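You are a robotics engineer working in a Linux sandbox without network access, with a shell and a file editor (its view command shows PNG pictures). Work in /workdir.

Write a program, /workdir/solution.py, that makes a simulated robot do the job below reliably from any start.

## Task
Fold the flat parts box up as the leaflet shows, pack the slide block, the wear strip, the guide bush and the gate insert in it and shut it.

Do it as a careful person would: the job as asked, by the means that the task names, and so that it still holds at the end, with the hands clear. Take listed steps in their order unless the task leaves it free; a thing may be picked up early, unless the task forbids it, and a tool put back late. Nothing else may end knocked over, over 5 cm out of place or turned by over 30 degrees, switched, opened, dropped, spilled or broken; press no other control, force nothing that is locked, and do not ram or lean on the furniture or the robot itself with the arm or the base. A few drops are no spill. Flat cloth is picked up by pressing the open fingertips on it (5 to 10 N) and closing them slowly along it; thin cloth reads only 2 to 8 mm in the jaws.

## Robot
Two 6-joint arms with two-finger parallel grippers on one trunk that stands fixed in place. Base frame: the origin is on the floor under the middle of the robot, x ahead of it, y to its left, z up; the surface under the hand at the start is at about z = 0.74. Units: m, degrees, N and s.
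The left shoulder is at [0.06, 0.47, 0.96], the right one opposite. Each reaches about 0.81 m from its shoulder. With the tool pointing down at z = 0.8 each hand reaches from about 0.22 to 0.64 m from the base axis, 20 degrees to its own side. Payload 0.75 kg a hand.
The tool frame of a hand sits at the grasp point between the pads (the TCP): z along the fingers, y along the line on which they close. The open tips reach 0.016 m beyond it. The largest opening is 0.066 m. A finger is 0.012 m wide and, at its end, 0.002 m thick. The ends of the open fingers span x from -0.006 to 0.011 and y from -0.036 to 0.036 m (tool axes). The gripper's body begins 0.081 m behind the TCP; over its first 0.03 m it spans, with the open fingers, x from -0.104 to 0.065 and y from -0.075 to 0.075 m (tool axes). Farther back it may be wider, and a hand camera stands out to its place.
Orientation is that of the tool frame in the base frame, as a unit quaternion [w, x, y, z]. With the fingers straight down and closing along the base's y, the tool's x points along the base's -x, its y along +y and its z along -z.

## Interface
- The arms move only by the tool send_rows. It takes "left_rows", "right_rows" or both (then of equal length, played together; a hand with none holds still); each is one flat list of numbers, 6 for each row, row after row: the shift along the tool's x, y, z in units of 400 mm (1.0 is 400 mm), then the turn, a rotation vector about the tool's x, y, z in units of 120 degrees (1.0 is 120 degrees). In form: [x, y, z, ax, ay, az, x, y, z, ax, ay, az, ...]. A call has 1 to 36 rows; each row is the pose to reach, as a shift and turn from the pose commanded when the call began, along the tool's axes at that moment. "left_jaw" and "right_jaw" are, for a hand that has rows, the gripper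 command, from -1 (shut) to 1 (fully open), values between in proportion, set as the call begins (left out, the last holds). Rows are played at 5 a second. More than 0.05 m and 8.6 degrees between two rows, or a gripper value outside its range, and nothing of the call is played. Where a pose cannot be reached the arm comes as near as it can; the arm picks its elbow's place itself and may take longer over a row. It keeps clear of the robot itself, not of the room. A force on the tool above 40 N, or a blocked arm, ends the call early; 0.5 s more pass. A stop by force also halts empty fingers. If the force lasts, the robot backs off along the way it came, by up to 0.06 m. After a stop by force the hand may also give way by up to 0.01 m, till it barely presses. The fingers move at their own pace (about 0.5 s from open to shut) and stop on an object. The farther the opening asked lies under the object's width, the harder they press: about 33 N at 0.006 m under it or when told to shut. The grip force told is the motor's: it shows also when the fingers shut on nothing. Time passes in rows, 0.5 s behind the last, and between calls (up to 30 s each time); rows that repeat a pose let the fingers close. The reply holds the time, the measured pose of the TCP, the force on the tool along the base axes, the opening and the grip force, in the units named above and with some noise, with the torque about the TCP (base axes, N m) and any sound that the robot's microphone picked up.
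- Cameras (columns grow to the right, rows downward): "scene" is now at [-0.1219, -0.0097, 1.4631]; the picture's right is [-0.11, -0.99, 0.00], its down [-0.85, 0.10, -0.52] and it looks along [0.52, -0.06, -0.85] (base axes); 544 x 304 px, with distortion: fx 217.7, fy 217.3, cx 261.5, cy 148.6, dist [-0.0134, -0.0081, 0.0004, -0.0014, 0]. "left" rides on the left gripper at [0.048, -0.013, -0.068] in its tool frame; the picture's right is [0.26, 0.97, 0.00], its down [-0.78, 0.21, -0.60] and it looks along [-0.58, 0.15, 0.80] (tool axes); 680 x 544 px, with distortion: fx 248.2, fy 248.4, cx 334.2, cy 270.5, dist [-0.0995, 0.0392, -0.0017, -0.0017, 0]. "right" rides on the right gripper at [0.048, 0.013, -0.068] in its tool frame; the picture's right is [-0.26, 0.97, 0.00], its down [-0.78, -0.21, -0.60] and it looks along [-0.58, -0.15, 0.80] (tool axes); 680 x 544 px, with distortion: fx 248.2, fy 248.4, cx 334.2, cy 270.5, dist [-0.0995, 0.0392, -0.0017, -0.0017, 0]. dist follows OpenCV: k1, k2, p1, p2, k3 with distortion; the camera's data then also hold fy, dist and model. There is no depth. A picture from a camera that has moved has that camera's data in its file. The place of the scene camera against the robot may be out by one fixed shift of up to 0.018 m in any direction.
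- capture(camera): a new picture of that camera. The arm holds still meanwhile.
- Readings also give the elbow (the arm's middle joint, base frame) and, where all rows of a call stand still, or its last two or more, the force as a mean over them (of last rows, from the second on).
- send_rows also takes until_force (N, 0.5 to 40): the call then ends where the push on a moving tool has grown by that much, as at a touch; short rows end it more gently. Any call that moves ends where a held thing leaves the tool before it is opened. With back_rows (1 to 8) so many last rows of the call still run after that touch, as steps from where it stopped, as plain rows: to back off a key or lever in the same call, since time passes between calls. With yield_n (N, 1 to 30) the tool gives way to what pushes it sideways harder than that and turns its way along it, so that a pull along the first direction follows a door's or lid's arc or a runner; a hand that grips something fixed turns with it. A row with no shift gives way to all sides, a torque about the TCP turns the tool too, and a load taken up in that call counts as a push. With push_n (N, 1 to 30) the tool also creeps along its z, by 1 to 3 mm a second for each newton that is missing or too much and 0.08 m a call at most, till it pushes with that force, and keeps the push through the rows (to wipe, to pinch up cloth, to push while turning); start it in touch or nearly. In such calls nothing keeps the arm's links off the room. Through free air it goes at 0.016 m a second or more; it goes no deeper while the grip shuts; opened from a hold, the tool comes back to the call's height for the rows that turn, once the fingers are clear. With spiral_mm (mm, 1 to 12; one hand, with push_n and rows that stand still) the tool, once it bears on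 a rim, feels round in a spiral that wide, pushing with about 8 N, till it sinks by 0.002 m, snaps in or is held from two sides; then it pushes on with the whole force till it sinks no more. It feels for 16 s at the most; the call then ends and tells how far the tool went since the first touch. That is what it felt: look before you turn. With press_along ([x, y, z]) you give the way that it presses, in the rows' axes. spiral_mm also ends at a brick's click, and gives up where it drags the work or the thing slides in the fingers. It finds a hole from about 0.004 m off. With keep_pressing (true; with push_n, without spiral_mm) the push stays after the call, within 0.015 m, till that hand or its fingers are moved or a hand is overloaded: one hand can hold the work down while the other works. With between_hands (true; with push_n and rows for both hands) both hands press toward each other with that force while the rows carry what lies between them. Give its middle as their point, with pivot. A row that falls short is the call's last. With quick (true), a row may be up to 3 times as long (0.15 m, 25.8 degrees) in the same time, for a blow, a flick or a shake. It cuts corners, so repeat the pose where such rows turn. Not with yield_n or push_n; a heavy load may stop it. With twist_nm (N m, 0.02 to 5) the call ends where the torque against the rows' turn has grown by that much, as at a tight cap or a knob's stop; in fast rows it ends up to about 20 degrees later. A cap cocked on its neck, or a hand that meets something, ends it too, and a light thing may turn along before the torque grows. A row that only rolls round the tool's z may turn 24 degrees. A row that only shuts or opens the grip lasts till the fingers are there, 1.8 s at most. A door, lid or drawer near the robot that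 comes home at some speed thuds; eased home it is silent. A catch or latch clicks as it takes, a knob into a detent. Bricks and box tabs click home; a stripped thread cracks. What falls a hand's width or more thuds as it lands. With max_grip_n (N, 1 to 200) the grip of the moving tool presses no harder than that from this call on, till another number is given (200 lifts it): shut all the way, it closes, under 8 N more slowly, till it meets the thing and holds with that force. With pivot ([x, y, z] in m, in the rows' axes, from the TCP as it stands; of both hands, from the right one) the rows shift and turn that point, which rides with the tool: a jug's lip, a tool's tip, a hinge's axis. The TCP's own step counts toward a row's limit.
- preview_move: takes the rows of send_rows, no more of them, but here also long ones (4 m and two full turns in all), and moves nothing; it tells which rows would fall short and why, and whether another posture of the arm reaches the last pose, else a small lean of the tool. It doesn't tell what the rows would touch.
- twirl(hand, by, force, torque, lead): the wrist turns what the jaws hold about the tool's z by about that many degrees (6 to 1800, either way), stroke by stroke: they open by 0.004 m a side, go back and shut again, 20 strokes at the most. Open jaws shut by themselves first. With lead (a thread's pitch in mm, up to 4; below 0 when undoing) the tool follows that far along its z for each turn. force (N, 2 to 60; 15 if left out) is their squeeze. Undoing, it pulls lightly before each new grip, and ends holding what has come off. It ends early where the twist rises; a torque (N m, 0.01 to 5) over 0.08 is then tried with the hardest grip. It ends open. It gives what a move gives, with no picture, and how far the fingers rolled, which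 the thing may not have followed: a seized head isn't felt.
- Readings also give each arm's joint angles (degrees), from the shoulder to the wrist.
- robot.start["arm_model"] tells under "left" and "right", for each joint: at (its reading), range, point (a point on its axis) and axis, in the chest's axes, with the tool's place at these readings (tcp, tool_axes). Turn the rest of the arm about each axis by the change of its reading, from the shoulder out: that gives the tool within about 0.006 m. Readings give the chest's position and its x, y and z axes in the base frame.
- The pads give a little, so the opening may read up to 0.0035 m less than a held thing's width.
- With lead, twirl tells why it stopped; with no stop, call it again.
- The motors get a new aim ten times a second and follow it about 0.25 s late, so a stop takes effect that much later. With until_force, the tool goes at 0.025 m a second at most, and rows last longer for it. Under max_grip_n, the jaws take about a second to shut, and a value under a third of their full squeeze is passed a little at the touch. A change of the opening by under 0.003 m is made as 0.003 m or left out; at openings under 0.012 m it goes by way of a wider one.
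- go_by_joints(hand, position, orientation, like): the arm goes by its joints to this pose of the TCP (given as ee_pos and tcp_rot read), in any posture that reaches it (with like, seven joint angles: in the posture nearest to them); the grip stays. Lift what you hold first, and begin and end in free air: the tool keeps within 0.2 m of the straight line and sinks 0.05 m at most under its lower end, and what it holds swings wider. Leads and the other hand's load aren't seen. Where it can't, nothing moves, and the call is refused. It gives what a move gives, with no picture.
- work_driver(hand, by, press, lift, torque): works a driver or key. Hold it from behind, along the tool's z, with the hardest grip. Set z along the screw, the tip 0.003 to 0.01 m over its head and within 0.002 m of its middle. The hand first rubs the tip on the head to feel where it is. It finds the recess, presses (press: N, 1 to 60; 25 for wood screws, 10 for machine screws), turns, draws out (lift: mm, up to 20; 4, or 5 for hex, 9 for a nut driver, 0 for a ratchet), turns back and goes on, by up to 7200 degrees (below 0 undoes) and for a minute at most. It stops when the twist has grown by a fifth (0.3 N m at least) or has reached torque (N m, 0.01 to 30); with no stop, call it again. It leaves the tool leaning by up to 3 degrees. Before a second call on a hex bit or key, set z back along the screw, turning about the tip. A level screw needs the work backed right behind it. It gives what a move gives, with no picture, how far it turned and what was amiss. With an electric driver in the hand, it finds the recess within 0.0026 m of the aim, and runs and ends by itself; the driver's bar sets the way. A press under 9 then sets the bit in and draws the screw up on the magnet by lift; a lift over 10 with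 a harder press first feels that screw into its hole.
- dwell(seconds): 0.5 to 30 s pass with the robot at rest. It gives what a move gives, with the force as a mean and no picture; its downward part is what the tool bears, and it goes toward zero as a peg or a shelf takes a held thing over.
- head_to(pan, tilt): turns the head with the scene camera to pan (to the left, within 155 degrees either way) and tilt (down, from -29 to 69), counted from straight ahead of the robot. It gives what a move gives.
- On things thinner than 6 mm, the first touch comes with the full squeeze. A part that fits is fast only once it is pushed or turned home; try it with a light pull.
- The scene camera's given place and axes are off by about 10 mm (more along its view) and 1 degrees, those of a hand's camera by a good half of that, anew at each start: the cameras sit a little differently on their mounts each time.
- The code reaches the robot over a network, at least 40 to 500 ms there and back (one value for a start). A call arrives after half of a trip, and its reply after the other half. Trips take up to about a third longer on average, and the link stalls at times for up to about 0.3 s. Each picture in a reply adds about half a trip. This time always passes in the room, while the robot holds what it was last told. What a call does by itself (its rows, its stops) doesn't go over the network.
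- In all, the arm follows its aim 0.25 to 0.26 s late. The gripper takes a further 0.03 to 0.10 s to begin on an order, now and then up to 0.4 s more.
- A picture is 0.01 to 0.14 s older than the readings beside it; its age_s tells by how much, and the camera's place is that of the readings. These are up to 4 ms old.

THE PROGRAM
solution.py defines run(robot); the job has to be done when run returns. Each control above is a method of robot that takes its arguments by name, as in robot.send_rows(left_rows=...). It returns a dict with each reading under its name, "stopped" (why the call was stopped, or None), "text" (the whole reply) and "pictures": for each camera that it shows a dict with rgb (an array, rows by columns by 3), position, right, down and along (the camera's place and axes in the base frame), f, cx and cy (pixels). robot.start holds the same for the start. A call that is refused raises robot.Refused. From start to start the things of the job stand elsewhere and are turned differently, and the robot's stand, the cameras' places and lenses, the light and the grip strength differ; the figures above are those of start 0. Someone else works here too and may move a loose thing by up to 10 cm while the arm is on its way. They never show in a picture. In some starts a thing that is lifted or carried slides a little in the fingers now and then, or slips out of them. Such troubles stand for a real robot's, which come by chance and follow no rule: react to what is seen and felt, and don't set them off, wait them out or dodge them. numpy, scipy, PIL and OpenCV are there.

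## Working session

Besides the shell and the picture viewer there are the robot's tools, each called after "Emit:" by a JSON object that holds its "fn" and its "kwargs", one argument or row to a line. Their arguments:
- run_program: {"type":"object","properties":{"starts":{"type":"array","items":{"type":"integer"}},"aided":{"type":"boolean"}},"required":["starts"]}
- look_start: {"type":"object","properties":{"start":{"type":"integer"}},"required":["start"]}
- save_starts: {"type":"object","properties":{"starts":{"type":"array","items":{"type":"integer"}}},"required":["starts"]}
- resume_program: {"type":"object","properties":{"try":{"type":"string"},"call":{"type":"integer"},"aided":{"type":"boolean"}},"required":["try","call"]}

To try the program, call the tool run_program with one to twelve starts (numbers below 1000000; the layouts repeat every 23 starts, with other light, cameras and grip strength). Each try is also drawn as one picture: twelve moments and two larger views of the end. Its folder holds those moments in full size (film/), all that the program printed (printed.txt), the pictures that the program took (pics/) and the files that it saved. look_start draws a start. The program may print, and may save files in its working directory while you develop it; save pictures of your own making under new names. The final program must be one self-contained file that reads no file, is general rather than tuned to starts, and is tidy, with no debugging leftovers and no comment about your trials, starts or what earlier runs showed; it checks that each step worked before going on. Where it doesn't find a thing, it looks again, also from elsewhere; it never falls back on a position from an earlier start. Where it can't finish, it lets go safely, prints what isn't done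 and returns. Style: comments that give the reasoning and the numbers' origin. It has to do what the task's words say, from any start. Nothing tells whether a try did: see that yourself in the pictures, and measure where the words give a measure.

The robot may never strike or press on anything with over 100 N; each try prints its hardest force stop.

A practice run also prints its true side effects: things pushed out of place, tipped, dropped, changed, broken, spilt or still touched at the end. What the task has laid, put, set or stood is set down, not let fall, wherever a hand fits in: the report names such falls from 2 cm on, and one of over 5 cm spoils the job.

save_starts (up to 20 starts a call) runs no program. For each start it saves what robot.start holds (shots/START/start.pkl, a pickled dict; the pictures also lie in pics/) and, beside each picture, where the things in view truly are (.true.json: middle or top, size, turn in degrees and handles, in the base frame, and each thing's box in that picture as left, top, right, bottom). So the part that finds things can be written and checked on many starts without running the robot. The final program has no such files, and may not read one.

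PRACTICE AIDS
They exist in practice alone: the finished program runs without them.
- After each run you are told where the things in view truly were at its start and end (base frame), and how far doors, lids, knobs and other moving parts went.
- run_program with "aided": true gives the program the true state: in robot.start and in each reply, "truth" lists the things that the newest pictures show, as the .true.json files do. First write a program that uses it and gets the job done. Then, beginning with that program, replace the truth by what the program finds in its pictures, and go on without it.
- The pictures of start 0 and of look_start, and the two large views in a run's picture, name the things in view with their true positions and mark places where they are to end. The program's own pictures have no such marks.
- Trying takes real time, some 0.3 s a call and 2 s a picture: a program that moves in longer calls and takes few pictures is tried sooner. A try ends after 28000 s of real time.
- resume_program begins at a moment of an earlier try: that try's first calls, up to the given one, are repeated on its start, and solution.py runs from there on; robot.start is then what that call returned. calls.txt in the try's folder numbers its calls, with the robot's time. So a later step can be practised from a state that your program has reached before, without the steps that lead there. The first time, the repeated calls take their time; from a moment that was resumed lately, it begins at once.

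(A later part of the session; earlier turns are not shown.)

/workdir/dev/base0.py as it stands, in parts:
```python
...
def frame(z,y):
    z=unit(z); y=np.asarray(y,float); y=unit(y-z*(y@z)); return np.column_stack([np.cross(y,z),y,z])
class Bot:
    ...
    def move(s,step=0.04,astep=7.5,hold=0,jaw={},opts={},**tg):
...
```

Emit:
{"fn": "run_program", "kwargs": {
  "starts": [0],
  "aided": true
}}

```text
start 0: the program ran to its end; ended at 16 s after 13 calls; force stops 0; side effects: none; picture: runs/003_start0/film.png
truly, at the start (base frame, m): flat parts box middle [0.352, -0.146, 0.741], turned -98.0 degrees; slide block middle [0.473, 0.059, 0.761], turned 160.0 degrees; flat parts box inside top [0.354, -0.146, 0.743], turned -98.0 degrees; wear strip middle [0.417, 0.172, 0.76], turned 160.0 degrees; guide bush middle [0.387, 0.091, 0.761], turned 160.0 degrees; gate insert middle [0.503, 0.14, 0.76], turned 160.0 degrees; flat parts box right side middle [0.336, -0.261, 0.741], turned to 0.0 degrees (shut 90.0, open 0.0); flat parts box back wall middle [0.448, -0.159, 0.741], turned to -0.0 degrees (shut 90.0, open 0.0); flat parts box right back ear middle [0.431, -0.274, 0.741], turned to 0.0 degrees (shut 90.0, open 0.0); flat parts box front wall middle [0.257, -0.132, 0.741], turned to -0.0 degrees (shut 90.0, open 0.0); flat parts box right front ear middle [0.239, -0.247, 0.741], turned to -0.0 degrees (shut 90.0, open 0.0); grey kit board middle [0.449, 0.123, 0.746], turned 160.0 degrees; flat parts box wall top middle [0.23, -0.128, 0.741], turned to -0.0 degrees (shut 90.0, open 0.0); flat parts box left side middle [0.369, -0.031, 0.741], turned to 0.0 degrees (shut 90.0, open 0.0); flat parts box lid middle [0.538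, -0.172, 0.741], turned to 0.0 degrees (shut 90.0, open 0.0); flat parts box right lid wing middle [0.526, -0.277, 0.741], turned to 0.0 degrees (shut 90.0, open 0.0)
truly, at the end (base frame, m): flat parts box middle [0.352, -0.146, 0.741], turned -98.0 degrees; slide block middle [0.473, 0.059, 0.761], turned 160.0 degrees; flat parts box inside top [0.354, -0.146, 0.743], turned -98.0 degrees; wear strip middle [0.417, 0.172, 0.76], turned 160.0 degrees; guide bush middle [0.387, 0.091, 0.761], turned 160.0 degrees; gate insert middle [0.503, 0.14, 0.76], turned 160.0 degrees; flat parts box back wall middle [0.448, -0.159, 0.741], turned to -0.0 degrees (shut 90.0, open 0.0); flat parts box lid middle [0.538, -0.172, 0.741], turned to 0.0 degrees (shut 90.0, open 0.0); flat parts box right lid wing middle [0.526, -0.277, 0.741], turned to 0.0 degrees (shut 90.0, open 0.0); flat parts box right back ear middle [0.431, -0.274, 0.741], turned to 0.0 degrees (shut 90.0, open 0.0); flat parts box left lid wing middle [0.556, -0.068, 0.741], turned to 0.0 degrees (shut 90.0, open 0.0); flat parts box left back ear middle [0.464, -0.045, 0.741], turned to 0.0 degrees (shut 90.0, open 0.0); flat parts box lid flap middle [0.623, -0.185, 0.741], turned to 0.0 degrees (shut 90.0, open 0.0); flat parts box right side middle [0.336, -0.261, 0.741], turned to 0.0 degrees (shut 90.0, open 0.0); flat parts box left side middle [0.369, -0.031, 0.741], turned to 0.0 degrees (shut 90.0, open 0.0); flat parts box front wall middle [0.257, -0.132, 0.741], turned to -0.0 degrees (shut 90.0, open 0.0)
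truly, parts that move: flat parts box right side turns from 90 (shut) to 0 (open) degrees: 0 at the start, 0 to 0 on the way, 0 at the end; flat parts box back wall turns from 90 (shut) to 0 (open) degrees: -0 at the start, -0 to -0 on the way, -0 at the end; flat parts box right back ear turns from 90 (shut) to 0 (open) degrees: 0 at the start, 0 to 0 on the way, 0 at the end; flat parts box front wall turns from 90 (shut) to 0 (open) degrees: -0 at the start, -0 to -0 on the way, -0 at the end; flat parts box right front ear turns from 90 (shut) to 0 (open) degrees: -0 at the start, -0 to -0 on the way, -0 at the end; flat parts box wall top turns from 90 (shut) to 0 (open) degrees: -0 at the start, -0 to -0 on the way, -0 at the end; flat parts box left side turns from 90 (shut) to 0 (open) degrees: 0 at the start, 0 to 0 on the way, 0 at the end; flat parts box lid turns from 90 (shut) to 0 (open) degrees: 0 at the start, 0 to 0 on the way, 0 at the end
ip', 'centre': [0.417, 0.172, 0.76], 'size': [0.054, 0.028, 0.016], 'yaw': 160.0, 'tilt': 0, 'foot_top_z': [0.752, 0.768]}, {'name': 'guide bush', 'centre': [0.387, 0.091, 0.761], 'size': [0.036, 0.036, 0.018], 'yaw': 160.0, 'tilt': 0, 'foot_top_z': [0.752, 0.77]}, {'name': 'gate insert', 'centre': [0.503, 0.14, 0.76], 'size': [0.034, 0.034, 0.017], 'yaw': 160.0, 'tilt': 0, 'foot_top_z': [0.752, 0.769]}, {'name': 'flat parts box back wall', 'centre': [0.448, -0.159, 0.741], 'moves': 'turns', 'axis': [-0.14, -0.99, 0.0], 'pivot': [0.423, -0.156, 0.741], 'now': -0.0, 'shut_open': [90.0, 0.0]}, {'name': 'flat parts box lid', 'centre': [0.538, -0.172, 0.741], 'moves': 'turns', 'axis': [-0.14, -0.99, 0.0], 'pivot': [0.472, -0.163, 0.741], 'now': 0.0, 'shut_open': [90.0, 0.0]}, {'name': 'flat parts box right back ear', 'centre':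 [0.431, -0.274, 0.741], 'handles': [[0.452, -0.273, 0.741]], 'moves': 'turns', 'axis': [-0.14, -0.99, 0.0], 'pivot': [0.403, -0.271, 0.741], 'now': 0.0, 'shut_open': [90.0, 0.0]}, {'name': 'flat parts box right lid wing', 'centre': [0.526, -0.277, 0.741], 'handles': [[0.535, -0.293, 0.741]], 'moves': 'turns', 'axis': [-0.99, 0.14, 0.0], 'pivot': [0.526, -0.258, 0.741], 'now': 0.0, 'shut_open': [90.0, 0.0]}, {'name': 'flat parts box left lid wing', 'centre': [0.556, -0.068, 0.741], 'handles': [[0.569, -0.056, 0.741]], 'moves': 'turns', 'axis': [0.99, -0.14, 0.0], 'pivot': [0.55, -0.086, 0.741], 'now': 0.0, 'shut_open': [90.0, 0.0]}, {'name': 'flat parts box left back ear', 'centre': [0.464, -0.045, 0.741], 'handles': [[0.483, -0.057, 0.741]], 'moves': 'turns', 'axis': [-0.14, -0.99, 0.0], 'pivot': [0.437, -0.04, 0.741], 'now': 0.0, 'shut_open': [90.0, 0.0]}, {'name': 'flat parts box lid flap', 'centre': [0.623, -0.185, 0.741], 'handles': [[0.636, -0.186, 0.741]], 'moves': 'turns', 'axis': [-0.14, -0.99, 0.0], 'pivot': [0.603, -0.182, 0.741], 'now': 0.0, 'shut_open': [90.0, 0.0]}, {'name': 'flat parts box right side', 'centre': [0.336, -0.261, 0.741], 'moves': 'turns', 'axis': [-0.99, 0.14, 0.0], 'pivot': [0.339, -0.236, 0.741], 'now': 0.0, 'shut_open': [90.0, 0.0]}, {'name': 'flat parts box left side', 'centre': [0.369, -0.031, 0.741], 'moves': 'turns', 'axis': [0.99, -0.14, 0.0], 'pivot': [0.365, -0.055, 0.741], 'now': 0.0, 'shut_open': [90.0, 0.0]}, {'name': 'flat parts box front wall', 'centre': [0.257, -0.132, 0.741], 'moves': 'turns', 'axis': [0.14, 0.99, 0.0], 'pivot': [0.282, -0.136, 0.741], 'now': -0.0, 'shut_open': [90.0, 0.0]}]
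```

```bash
cd /workdir; ls -R runs/003_start0; cut -c1-600 runs/003_start0/printed.txt; cat runs/003_start0/calls.txt | cut -c1-200
```

```text
runs/003_start0:
calls.txt
film
film.png
pics
printed.txt
solution.py

runs/003_start0/film:
00_0s.png
01_0s.png
02_7s.png
03_7s.png
04_7s.png
05_12s.png
06_12s.png
07_16s.png
08_16s.png
09_16s.png
10_16s.png
11_16s.png

runs/003_start0/pics:
000_left.json
000_left.png
000_right.json
000_right.png
000_scene.json
000_scene.png
002_right.json
002_right.png
004_right.json
004_right.png
007_right.json
007_right.png
009_right.json
009_right.png
012_right.json
012_right.png
014_right.json
014_right.png
015_scene.json
015_scene.png
['Refused', 'start']
time: 2.5
left_ee_pos: [0.3735, 0.1867, 1.0163]
left_tcp_rot: [-0.004, 0.001, 1.0, 0.005]
left_force: [-0.8, 2.4, -2.1]
left_mean force: [-2.16, 2.02, -1.65]
left_torque: [-0.25, -0.05, -0.03]
left_width: 0.0661
left_grasp_force: 0.0
left_joint angles: [42.2, 13.1, 0.0, 81.3, -0.1, 86.4, 42.0]
left_elbow: [0.153, 0.3851, 1.2392]
right_ee_pos: [0.559, -0.192, 0.9307]
right_tcp_rot: [0.377, -0.001, 0.926, 0.0]
right_force: [-8.8, -6.8, 2.1]
right_mean force: [-7.66, -5.49, 0.84]
right_torque: [-0.12, 0.2, -0.24]
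right_width: 0.0661
right_grasp_force: 0.1
right_joint angles: [37.7, 25.8, 0.0, 89.9, -46.5, 36.0, 69.3]
right_elbow: [0.2061, -0.3569, 1.2041]
right joints allow a turn about the tool's z of: [100.0, -240.0]
chest position: [0.0, 0.0001, 0.96]
chest axes: [[1.0, 0.0, 0.0], [0.0, 1.0, 0.0], [0.0, 0.0, 1.0]]
head pan, tilt: [-6.5, 58.5]
dict_keys(['stopped', 'text', 'time', 'left_ee_pos', 'left_tcp_rot', 'left_force', 'left_mean force', 'left_torque', 'left_width', 'left_grasp_force', 'left_joint angles', 'left_elbow', 'right_ee_pos', 'right_tcp_rot', 'right_force', 'right_mean force', 'right_torque', 'right_width', 'right_grasp_force', 'right_joint angles', 'right_elbow', "right joints allow a turn about the tool's z of", 'chest position', 'chest axes', 'head pan, tilt', 'truth', 'pictures'])
dict_keys([])
taken
dict_keys(['stopped', 'text', 'taken', 'truth', 'pictures'])
time: 4.6
left_ee_pos: [0.3735, 0.1866, 1.0164]
left_tcp_rot: [-0.004, 0.002, 1.0, 0.005]
left_force: [-1.9, 1.9, -1.0]
left_mean force: [-1.54, 1.91, -1.64]
left_torque: [-0.17, -0.03, -0.03]
left_width: 0.0661
left_grasp_force: 0.1
left_joint angles: [42.2, 13.1, 0.0, 81.2, -0.1, 86.4, 42.0]
left_elbow: [0.153, 0.3851, 1.2392]
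right_ee_pos: [0.6191, -0.2124, 0.8595]
right_tcp_rot: [0.38, 0.003, 0.925, 0.001]
right_force: [-7.9, -6.0, 3.4]
right_mean force: [-8.42, -5.35, 2.94]
right_torque: [-0.14, 0.13, -0.28]
right_width: 0.0661
right_grasp_force: 0.0
right_joint angles: [31.6, 38.8, 0.0, 82.2, -50.8, 28.5, 71.1]
right_elbow: [0.2598, -0.3469, 1.156]
right joints allow a turn about the tool's z of: [100.0, -240.0]
chest position: [0.0, 0.0001, 0.96]
chest axes: [[1.0, 0.0, 0.0], [0.0, 1.0, 0.0], [0.0, 0.0, 1.0]]
head pan, tilt: [-6.5, 58.5]
time: 10.0
left_ee_pos: [0.3736, 0.1866, 1.0165]
left_tcp_rot: [-0.004, 0.002, 1.0, 0.005]
left_force: [1.1, -1.4, 1.8]
left_mean force: [1.17, -1.3, 1.14]
left_torque: [0.01, 0.13, -0.01]
left_width: 0.0661
left_grasp_force: 0.2
left_joint angles: [42.2, 13.1, 0.0, 81.2, -0.2, 86.4, 42.0]
left_elbow: [0.153, 0.3851, 1.2392]
right_ee_pos: [0.3801, -0.1506, 0.9528]
right_tcp_rot: [-0.255, 0.0, 0.967, 0.001]
right_force: [-9.7, -8.1, -1.1]
right_mean force: [-10.94, -7.92, -1.98]
right_torque: [0.1, -0.29, -0.09]
right_width: 0.0661
right_grasp_force: 0.1
right_joint angles: [37.3, 37.1, 0.0, 60.0, 18.2, 106.3, 38.8]
right_elbow: [0.242, -0.3321, 1.1629]
right joints allow a turn about the tool's z of: [130.0, -210.0]
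chest position: [0.0, 0.0001, 0.96]
chest axes: [[1.0, 0.0, 0.0], [0.0, 1.0, 0.0], [0.0, 0.0, 1.0]]
head pan, tilt: [-6.5, 58.5]
time: 12.4
left_ee_pos: [0.3735, 0.1867, 1.0164]
left_tcp_rot: [-0.004, 0.002, 1.0, 0.005]
left_force: [0.3, -0.8, 1.3]
left_mean force: [1.2, -0.82, 0.76]
left_torque: [0.0, 0.12, -0.02]
left_width: 0.0661
left_grasp_force: 0.1
left_joint angles: [42.2, 13.1, 0.0, 81.2, -0.2, 86.4, 42.0]
left_elbow: [0.153, 0.3851, 1.2392]
right_ee_pos: [0.3014, -0.1516, 0.8434]
right_tcp_rot: [-0.262, 0.003, 0.965, -0.008]
right_force: [10.0, 8.8, -3.7]
right_mean force: [9.31, 8.34, -4.35]
right_torque: [-0.22, 0.18, 0.1]
right_width: 0.0661
right_grasp_force: 0.0
right_joint angles: [43.1, 33.7, 0.0, 88.7, 19.9, 81.7, 36.4]
right_elbow: [0.2181, -0.3221, 1.1759]
right joints allow a turn about the tool's z of: [140.0, -210.0]
chest position: [0.0, 0.0001, 0.96]
chest axes: [[1.0, 0.0, 0.0], [0.0, 1.0, 0.0], [0.0, 0.0, 1.0]]
head pan, tilt: [-6.5, 58.5]
time: 15.0
left_ee_pos: [0.3735, 0.1867, 1.0163]
left_tcp_rot: [-0.004, 0.002, 1.0, 0.005]
left_force: [1.4, -0.1, 0.6]
left_mean force: [0.8, -0.93, 0.47]
left_torque: [-0.04, 0.07, -0.04]
left_width: 0.0661
left_grasp_force: 0.0
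left_joint angles: [42.2, 13.1, 0.0, 81.2, -0.2, 86.4, 42.0]
left_elbow: [0.153, 0.3851, 1.2392]
right_ee_pos: [0.485, -0.1672, 0.8772]
right_tcp_rot: [-0.238, -0.001, 0.971, 0.012]
right_force: [-32.3, -17.3, 9.2]
right_mean force: [-18.35, -10.6, 4.89]
right_torque: [0.08, -0.3, -0.08]
right_width: 0.0661
right_grasp_force: 0.1
right_joint angles: [30.0, 66.1, 0.0, 18.6, 16.5, 118.0, 34.6]
right_elbow: [0.3188, -0.321, 1.0271]
right joints allow a turn about the tool's z of: [140.0, -210.0]
chest position: [0.0, 0.0001, 0.96]
chest axes: [[1.0, 0.0, 0.0], [0.0, 1.0, 0.0], [0.0, 0.0, 1.0]]
head pan, tilt: [-6.5, 58.5]
[{'name': 'flat parts box', 'centre': [0.352, -0.146, 0.741], 'size': [0.183, 0.143, 0.003], 'yaw': -98.0, 'tilt': 0, 'foot_top_z': [0.74, 0.743]}, {'name': 'slide block', 'centre': [0.473, 0.059, 0.761], 'size': [0.05, 0.032, 0.018], 'yaw': 160.0, 'tilt': 0, 'foot_top_z': [0.752, 0.77]}, {'name': 'flat parts box inside', 'top': [0.354, -0.146, 0.743], 'size': [0.156, 0.106], 'yaw': -98.0}, {'name': 'wear strip', 'centre': [0.417, 0.172, 0.76], 'size': [0.054, 0.028, 0.016], 'yaw': 160.0, 'tilt': 0, 'foot_top_z': [0.752, 0.768]}, {'name': 'guide bush', 'centre': [0.387, 0.091, 0.761], 'size': 
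1 2.5 s send_rows
2 2.7 s capture
3 4.6 s send_rows
4 4.8 s capture
5 6.5 s send_rows
6 6.8 s capture
7 10.0 s send_rows
8 10.3 s capture
9 12.4 s send_rows
10 12.6 s capture
11 15.0 s send_rows
12 15.2 s capture
13 15.7 s capture
```

View /workdir/runs/003_start0/film.png

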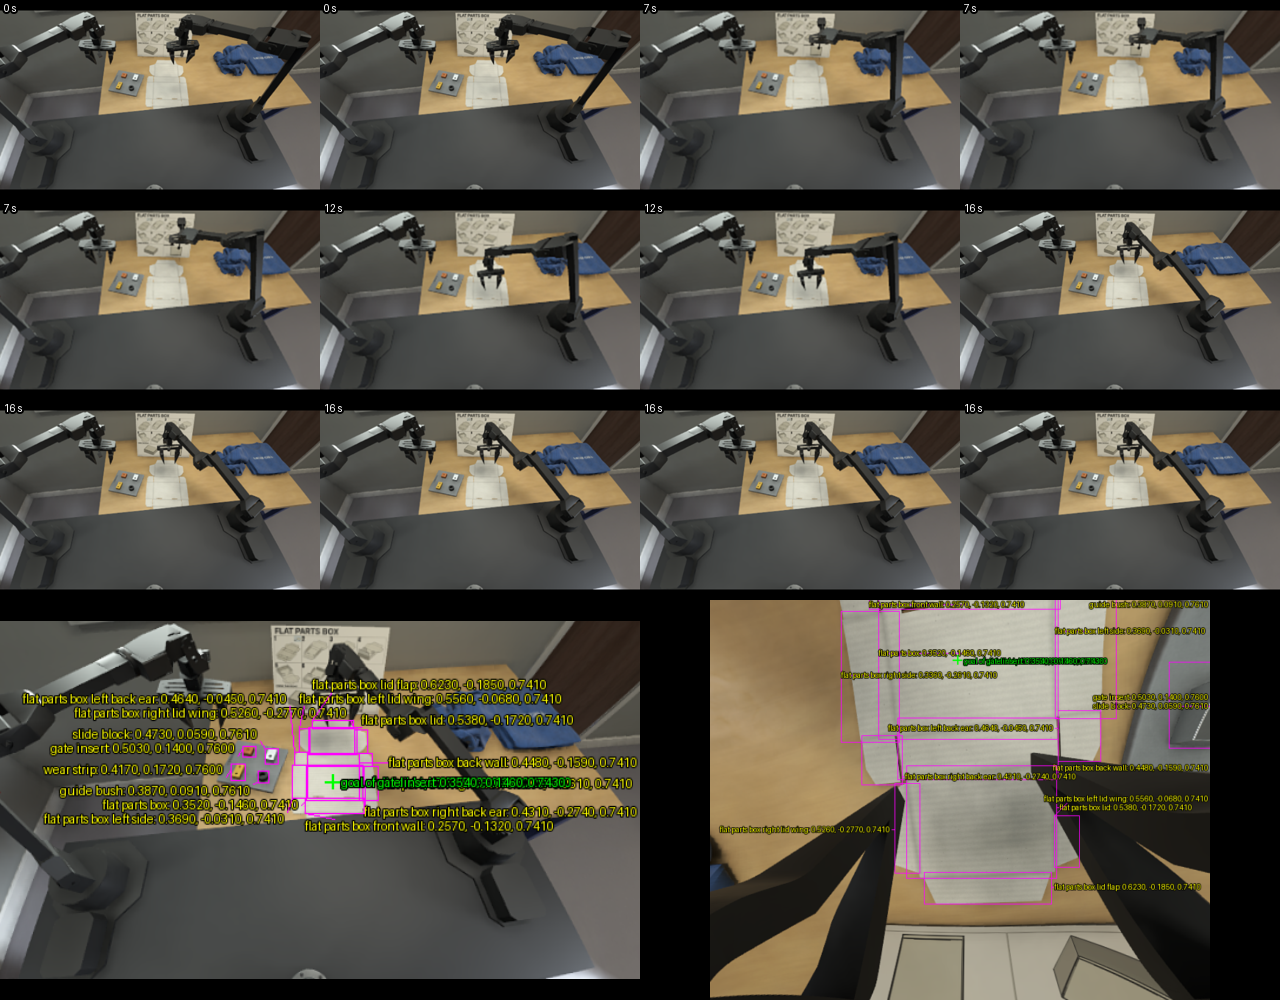

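```bash
cd /workdir; cat > dev/mont.py <<'E'
import sys
from PIL import Image, ImageDraw
# mont.py out cols scale rot files...
out,cols,sc,rot=sys.argv[1],int(sys.argv[2]),float(sys.argv[3]),int(sys.argv[4])
ims=[]
for f in sys.argv[5:]:
    im=Image.open(f).convert('RGB')
    if rot and 'scene' not in f and 'film' not in f: im=im.rotate(rot)
    im=im.resize((int(im.width*sc),int(im.height*sc)),Image.LANCZOS)
    ImageDraw.Draw(im).text((3,3),f.split('/')[-1],fill=(255,0,0))
    ims.append(im)
w=max(i.width for i in ims);h=max(i.height for i in ims)
W=Image.new('RGB',(w*cols,h*((len(ims)+cols-1)//cols)))
for k,i in enumerate(ims): W.paste(i,((k%cols)*w,(k//cols)*h))
W.save(out)
E
P=runs/003_start0/pics; python3 dev/mont.py /tmp/a.png 3 1 180 $P/002_right.png $P/004_right.png $P/007_right.png $P/009_right.png $P/012_right.png $P/014_right.png
```

```text
(no output)
```

View /tmp/a.png

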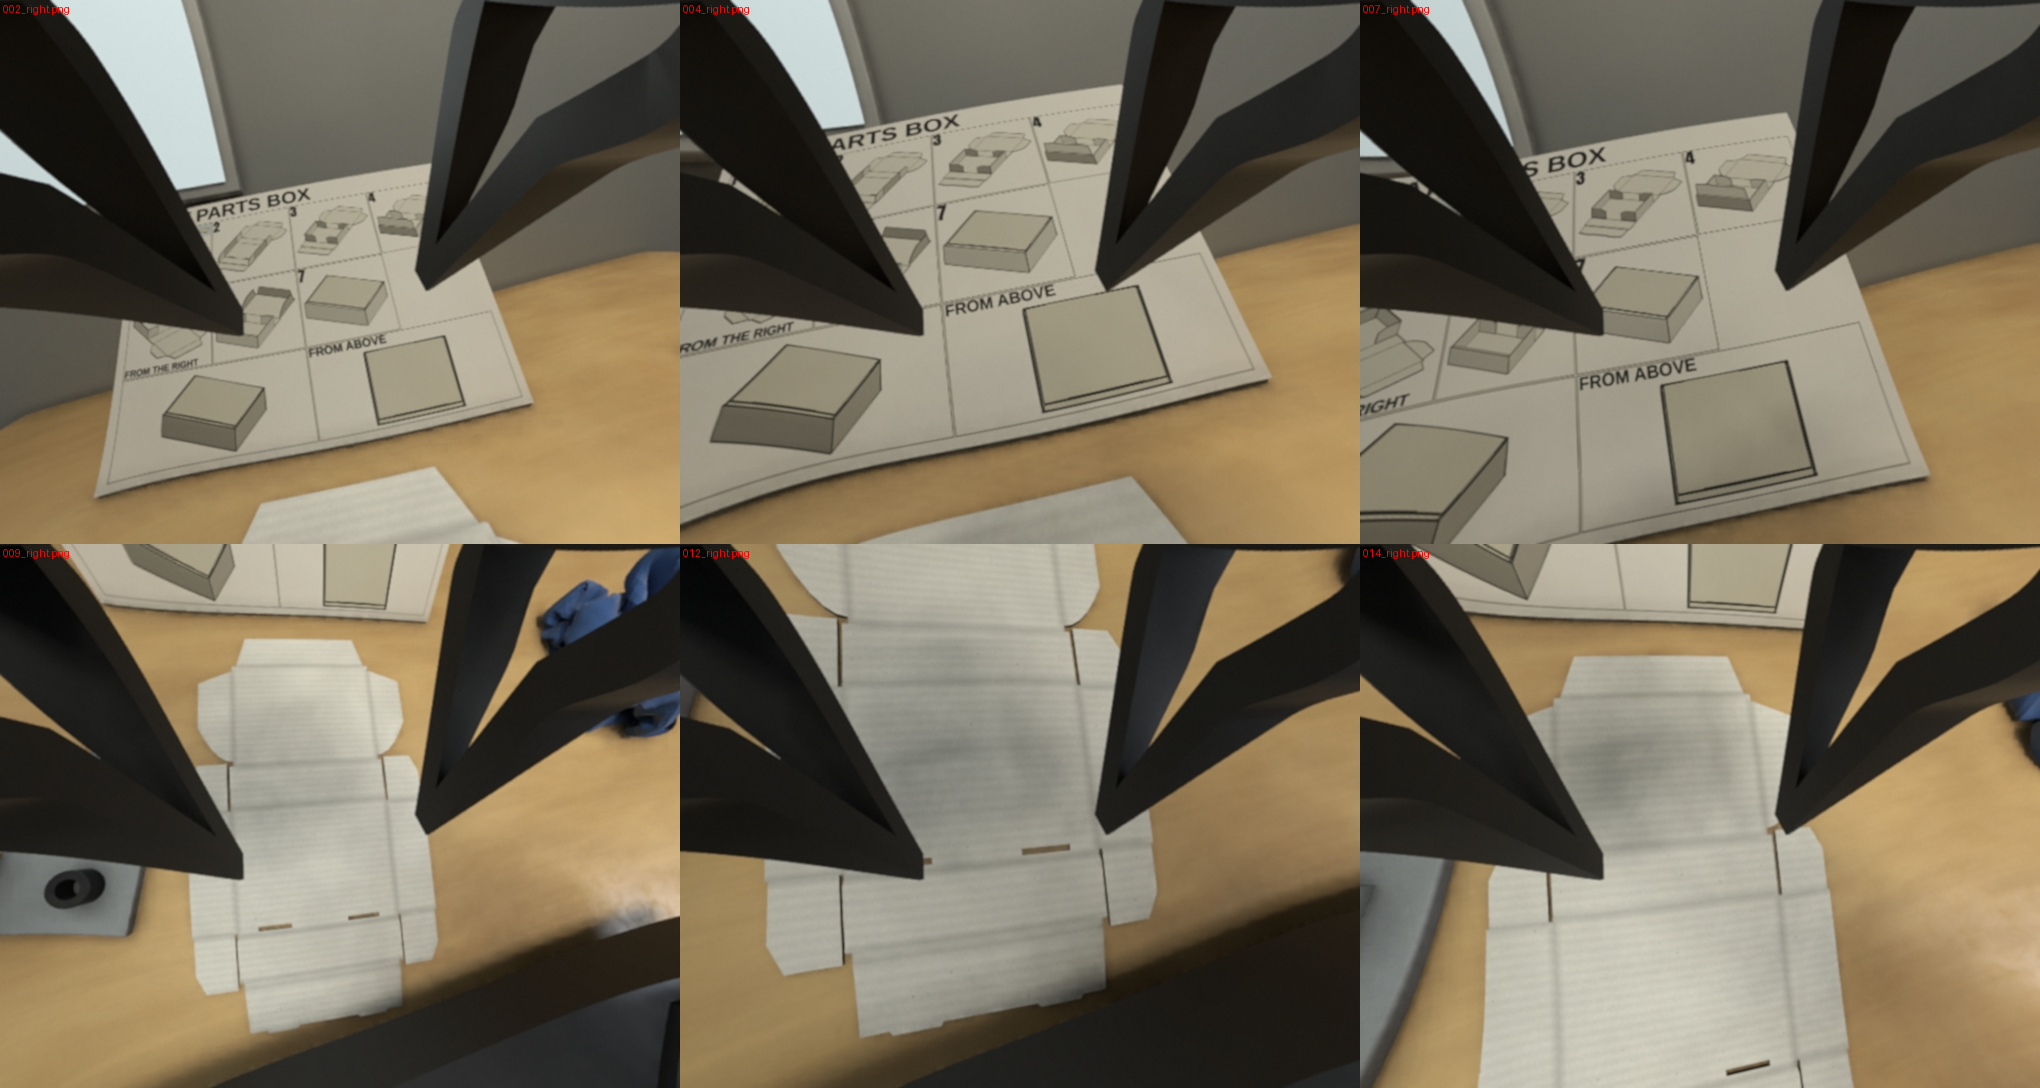

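```bash
cd /workdir; cat dev/base0.py > solution.py; cat >> solution.py <<'E'
def run(robot):
    b=Bot(robot)
    for p,a in [([0.66,-0.17,1.02],50),([0.70,-0.13,0.99],55),([0.72,-0.19,0.99],55),([0.71,-0.26,0.99],55),([0.67,-0.15,0.93],55),([0.66,-0.21,0.93],55)]:
        a=np.radians(a)
        R=frame([np.sin(a),0,-np.cos(a)],[0,1,0])
        r=b.move(right=(p,R),hold=2)
        print(r['right_ee_pos'])
        robot.capture(camera='right')
    b.move(right=([0.4,-0.3,1.0],frame([0,0,-1],[0,1,0])),hold=2)
    for p,a in [([0.3,-0.15,0.95],-20),([0.4,-0.15,0.90],-20),([0.28,-0.12,0.87],-30)]:
        a=np.radians(a)
        R=frame([np.sin(a),0,-np.cos(a)],[0,1,0])
        r=b.move(right=(p,R),hold=2)
        print(r['right_ee_pos'])
        r=robot.capture(camera='right')
        pickle.dump(r['truth'],open('truth%d.pkl'%(p[0]*100),'wb'))
E
```

```text
(no output)
```

Emit:
{"fn": "run_program", "kwargs": {
  "starts": [0],
  "aided": true
}}

```text
start 0: the program ran to its end; ended at 23 s after 19 calls; force stops 0; side effects: none; picture: runs/004_start0/film.png
truly, at the start (base frame, m): flat parts box middle [0.352, -0.146, 0.741], turned -98.0 degrees; slide block middle [0.473, 0.059, 0.761], turned 160.0 degrees; flat parts box inside top [0.354, -0.146, 0.743], turned -98.0 degrees; wear strip middle [0.417, 0.172, 0.76], turned 160.0 degrees; guide bush middle [0.387, 0.091, 0.761], turned 160.0 degrees; gate insert middle [0.503, 0.14, 0.76], turned 160.0 degrees; flat parts box right side middle [0.336, -0.261, 0.741], turned to 0.0 degrees (shut 90.0, open 0.0); flat parts box back wall middle [0.448, -0.159, 0.741], turned to -0.0 degrees (shut 90.0, open 0.0); flat parts box right back ear middle [0.431, -0.274, 0.741],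 turned to 0.0 degrees (shut 90.0, open 0.0); flat parts box front wall middle [0.257, -0.132, 0.741], turned to -0.0 degrees (shut 90.0, open 0.0); flat parts box right front ear middle [0.239, -0.247, 0.741], turned to -0.0 degrees (shut 90.0, open 0.0); grey kit board middle [0.449, 0.123, 0.746], turned 160.0 degrees; flat parts box wall top middle [0.23, -0.128, 0.741], turned to -0.0 degrees (shut 90.0, open 0.0); flat parts box left side middle [0.369, -0.031, 0.741], turned to 0.0 degrees (shut 90.0, open 0.0); flat parts box lid middle [0.538, -0.172, 0.741], turned to 0.0 degrees (shut 90.0, open 0.0); flat parts box right lid wing middle [0.526, -0.277, 0.741], turned to 0.0 degrees (shut 90.0, open 0.0)
truly, at the end (base frame, m): flat parts box middle [0.352, -0.146, 0.741], turned -98.0 degrees; slide block middle [0.473, 0.059, 0.761], turned 160.0 degrees; flat parts box inside top [0.354, -0.146, 0.743], turned -98.0 degrees; wear strip middle [0.417, 0.172, 0.76], turned 160.0 degrees; guide bush middle [0.387, 0.091, 0.761], turned 160.0 degrees; gate insert middle [0.503, 0.14, 0.76], turned 160.0 degrees; flat parts box front wall middle [0.257, -0.132, 0.741], turned to -0.0 degrees (shut 90.0, open 0.0); flat parts box wall top middle [0.23, -0.128, 0.741], turned to -0.0 degrees (shut 90.0, open 0.0); flat parts box inner wall middle [0.202, -0.124, 0.741], turned to 0.0 degrees (shut 90.0, open 0.0); flat parts box left front ear middle [0.272, -0.017, 0.741], turned to -0.0 degrees (shut 90.0, open 0.0); flat parts box left side middle [0.369, -0.031, 0.741], turned to 0.0 degrees (shut 90.0, open 0.0); flat parts box right front ear middle [0.239, -0.247, 0.741], turned to -0.0 degrees (shut 90.0, open 0.0); flat parts box right side middle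 [0.336, -0.261, 0.741], turned to 0.0 degrees (shut 90.0, open 0.0); flat parts box back wall middle [0.448, -0.159, 0.741], turned to -0.0 degrees (shut 90.0, open 0.0); flat parts box left back ear middle [0.464, -0.045, 0.741], turned to 0.0 degrees (shut 90.0, open 0.0); flat parts box right back ear middle [0.431, -0.274, 0.741], turned to 0.0 degrees (shut 90.0, open 0.0)
truly, parts that move: flat parts box right side turns from 90 (shut) to 0 (open) degrees: 0 at the start, 0 to 0 on the way, 0 at the end; flat parts box back wall turns from 90 (shut) to 0 (open) degrees: -0 at the start, -0 to -0 on the way, -0 at the end; flat parts box right back ear turns from 90 (shut) to 0 (open) degrees: 0 at the start, 0 to 0 on the way, 0 at the end; flat parts box front wall turns from 90 (shut) to 0 (open) degrees: -0 at the start, -0 to -0 on the way, -0 at the end; flat parts box right front ear turns from 90 (shut) to 0 (open) degrees: -0 at the start, -0 to -0 on the way, -0 at the end; flat parts box wall top turns from 90 (shut) to 0 (open) degrees: -0 at the start, -0 to -0 on the way, -0 at the end; flat parts box left side turns from 90 (shut) to 0 (open) degrees: 0 at the start, 0 to 0 on the way, 0 at the end; flat parts box lid turns from 90 (shut) to 0 (open) degrees: 0 at the start, 0 to 0 on the way, 0 at the end
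[0.6567, -0.1716, 1.0186]
[0.6987, -0.1297, 0.9868]
[0.7212, -0.1911, 0.9703]
[0.7123, -0.2588, 0.9711]
[0.6688, -0.1488, 0.9292]
[0.6619, -0.2123, 0.9139]
[0.2981, -0.1515, 0.9518]
[0.4002, -0.1482, 0.9024]
[0.2813, -0.1196, 0.8631]
```

```bash
cd /workdir; P=runs/004_start0/pics; ls $P runs/004_start0; python3 dev/mont.py /tmp/a.png 3 1 180 $(ls $P/*right.png | tail -n +2 | head -6)
```

```text
runs/004_start0:
calls.txt
film
film.png
pics
printed.txt
solution.py
truth28.pkl
truth30.pkl
truth40.pkl

runs/004_start0/pics:
000_left.json
000_left.png
000_right.json
000_right.png
000_scene.json
000_scene.png
002_right.json
002_right.png
004_right.json
004_right.png
007_right.json
007_right.png
009_right.json
009_right.png
011_right.json
011_right.png
014_right.json
014_right.png
018_right.json
018_right.png
020_right.json
020_right.png
022_right.json
022_right.png
```

View /tmp/a.png

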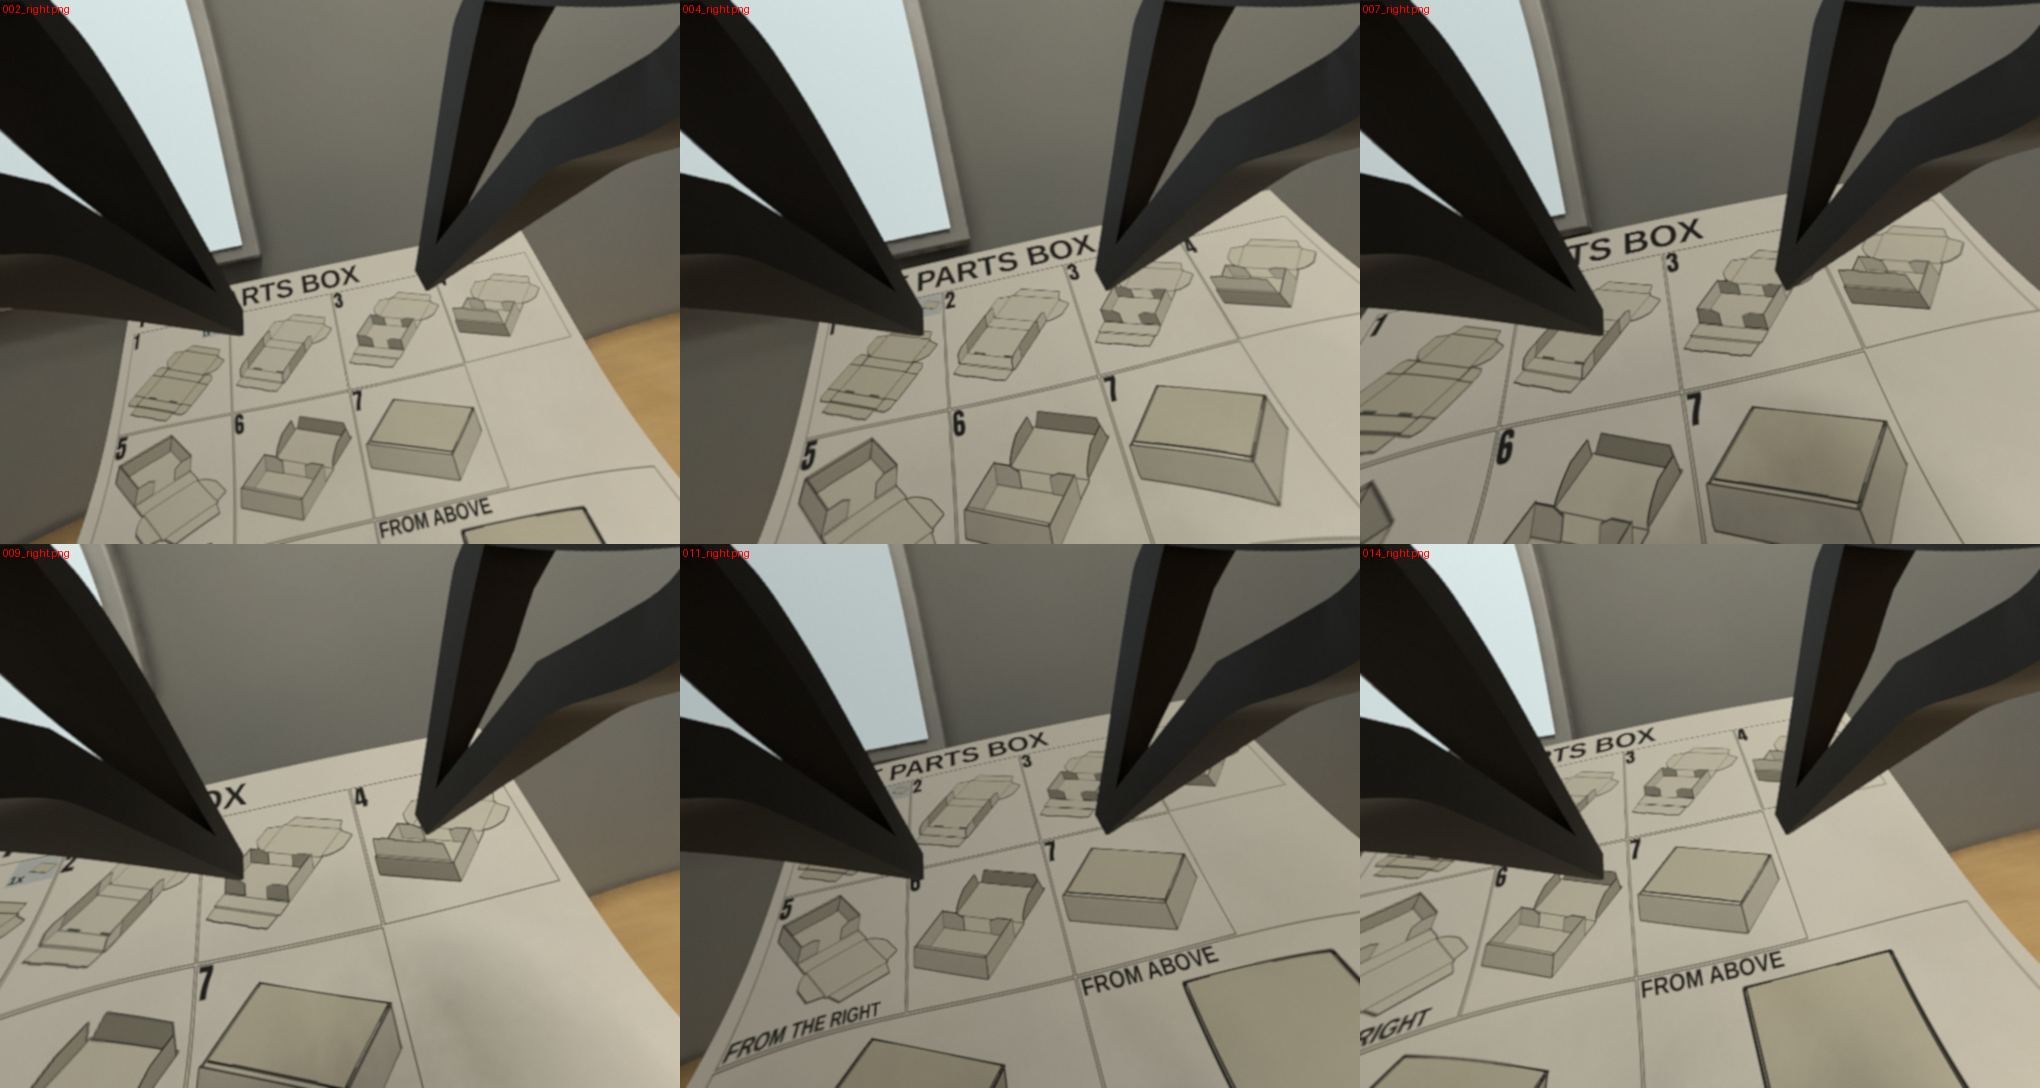

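```bash
cd /workdir; python3 - <<'E'
from PIL import Image
P='runs/004_start0/pics/'
a=Image.open(P+'004_right.png').rotate(180).crop((100,220,680,544)).resize((1740,972),Image.LANCZOS)
b=Image.open(P+'011_right.png').rotate(180).crop((80,300,560,480)).resize((1740,652),Image.LANCZOS)
W=Image.new('RGB',(1740,1624));W.paste(a,(0,0));W.paste(b,(0,972));W.save('/tmp/a.png')
E
cat > dev/ortho.py <<'E'
import json,numpy as np,cv2
from PIL import Image
def load(f):
    c=json.load(open(f+'.json')); c['rgb']=np.array(Image.open(f+'.png').convert('RGB')); return c
def proj(c,P):
    d=np.asarray(P,float)-c['position']; z=d@c['along']; x=d@c['right']/z; y=d@c['down']/z
    k1,k2,p1,p2,k3=c['dist']; r2=x*x+y*y; g=1+k1*r2+k2*r2*r2
    return np.stack([c['f']*(x*g+2*p1*x*y+p2*(r2+2*x*x))+c['cx'],c['fy']*(y*g+p1*(r2+2*y*y)+2*p2*x*y)+c['cy']],-1)
def ortho(c,ctr,yaw,z,xr=(-.17,.17),yr=(-.22,.33),res=.0004):
    xs=np.arange(*xr,res); ys=np.arange(*yr,res)[::-1]
    X,Y=np.meshgrid(xs,ys); a=np.radians(yaw)
    P=np.stack([ctr[0]+X*np.cos(a)-Y*np.sin(a),ctr[1]+X*np.sin(a)+Y*np.cos(a),X*0+z],-1)
    uv=proj(c,P).astype(np.float32)
    return cv2.remap(c['rgb'],uv[...,0],uv[...,1],cv2.INTER_CUBIC)
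E
python3 - <<'E'
import sys; sys.path.insert(0,'/workdir/dev')
from ortho import *
import pickle
ims=[ortho(load('/workdir/runs/'+f),(.352,-.146),-98.1,.743,res=.0005) for f in ['004_start0/pics/018_right','004_start0/pics/020_right','004_start0/pics/022_right']]
Image.fromarray(np.hstack(ims)).save('/tmp/b.png')
T={}
for k in (28,30,40):
    for t in pickle.load(open(f'/workdir/runs/004_start0/truth{k}.pkl','rb')): T[t['name']]=t
a=np.radians(-98.1); R=np.array([[np.cos(a),np.sin(a),0],[-np.sin(a),np.cos(a),0],[0,0,1]])
c=np.array([.3525,-.146,.74])
for n,t in T.items():
    if 'pivot' in t: print(n, 'c',np.round(R@(t['centre']-c)*1000),'piv',np.round(R@(t['pivot']-c)*1000),'ax',np.round(R@t['axis'],2),[np.round(R@(h-c)*1000) for h in t.get('handles',[])],t['shut_open'])
E
```

```text
flat parts box front wall c [ -0. -97.   1.] piv [  0. -71.   1.] ax [-1. -0.  0.] [] [90.0, 0.0]
flat parts box wall top c [  -1. -124.    1.] piv [   0. -121.    1.] ax [-1. -0.  0.] [] [90.0, 0.0]
flat parts box inner wall c [  -1. -152.    1.] piv [   0. -128.    1.] ax [-1. -0.  0.] [array([  -0., -168.,    1.])] [90.0, 0.0]
flat parts box left front ear c [-116.  -98.    1.] piv [-117.  -69.    1.] ax [-1. -0.  0.] [array([-106., -120.,    1.])] [90.0, 0.0]
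flat parts box left side c [-116.    0.    1.] piv [-92.  -0.   1.] ax [-0.  1.  0.] [] [90.0, 0.0]
flat parts box right front ear c [116. -98.   1.] piv [117. -69.   1.] ax [-1. -0.  0.] [array([ 111., -120.,    1.])] [90.0, 0.0]
flat parts box right side c [116.  -0.   1.] piv [91. -1.  1.] ax [ 0. -1.  0.] [] [90.0, 0.0]
flat parts box back wall c [-1. 96.  1.] piv [-0. 71.  1.] ax [1. 0. 0.] [] [90.0, 0.0]
flat parts box left back ear c [-116.   96.    1.] piv [-117.   69.    1.] ax [1. 0. 0.] [array([-106.,  117.,    1.])] [90.0, 0.0]
flat parts box right back ear c [116.  96.   1.] piv [117.  68.   1.] ax [1. 0. 0.] [array([112., 116.,   1.])] [90.0, 0.0]
flat parts box lid c [ -0. 187.   1.] piv [ -0. 121.   1.] ax [1. 0. 0.] [] [90.0, 0.0]
flat parts box left lid wing c [-106.  190.    1.] piv [-87. 187.   1.] ax [-0.  1.  0.] [array([-120.,  202.,    1.])] [90.0, 0.0]
flat parts box right lid wing c [105. 190.   1.] piv [ 86. 188.   1.] ax [ 0. -1.  0.] [array([120., 201.,   1.])] [90.0, 0.0]
```

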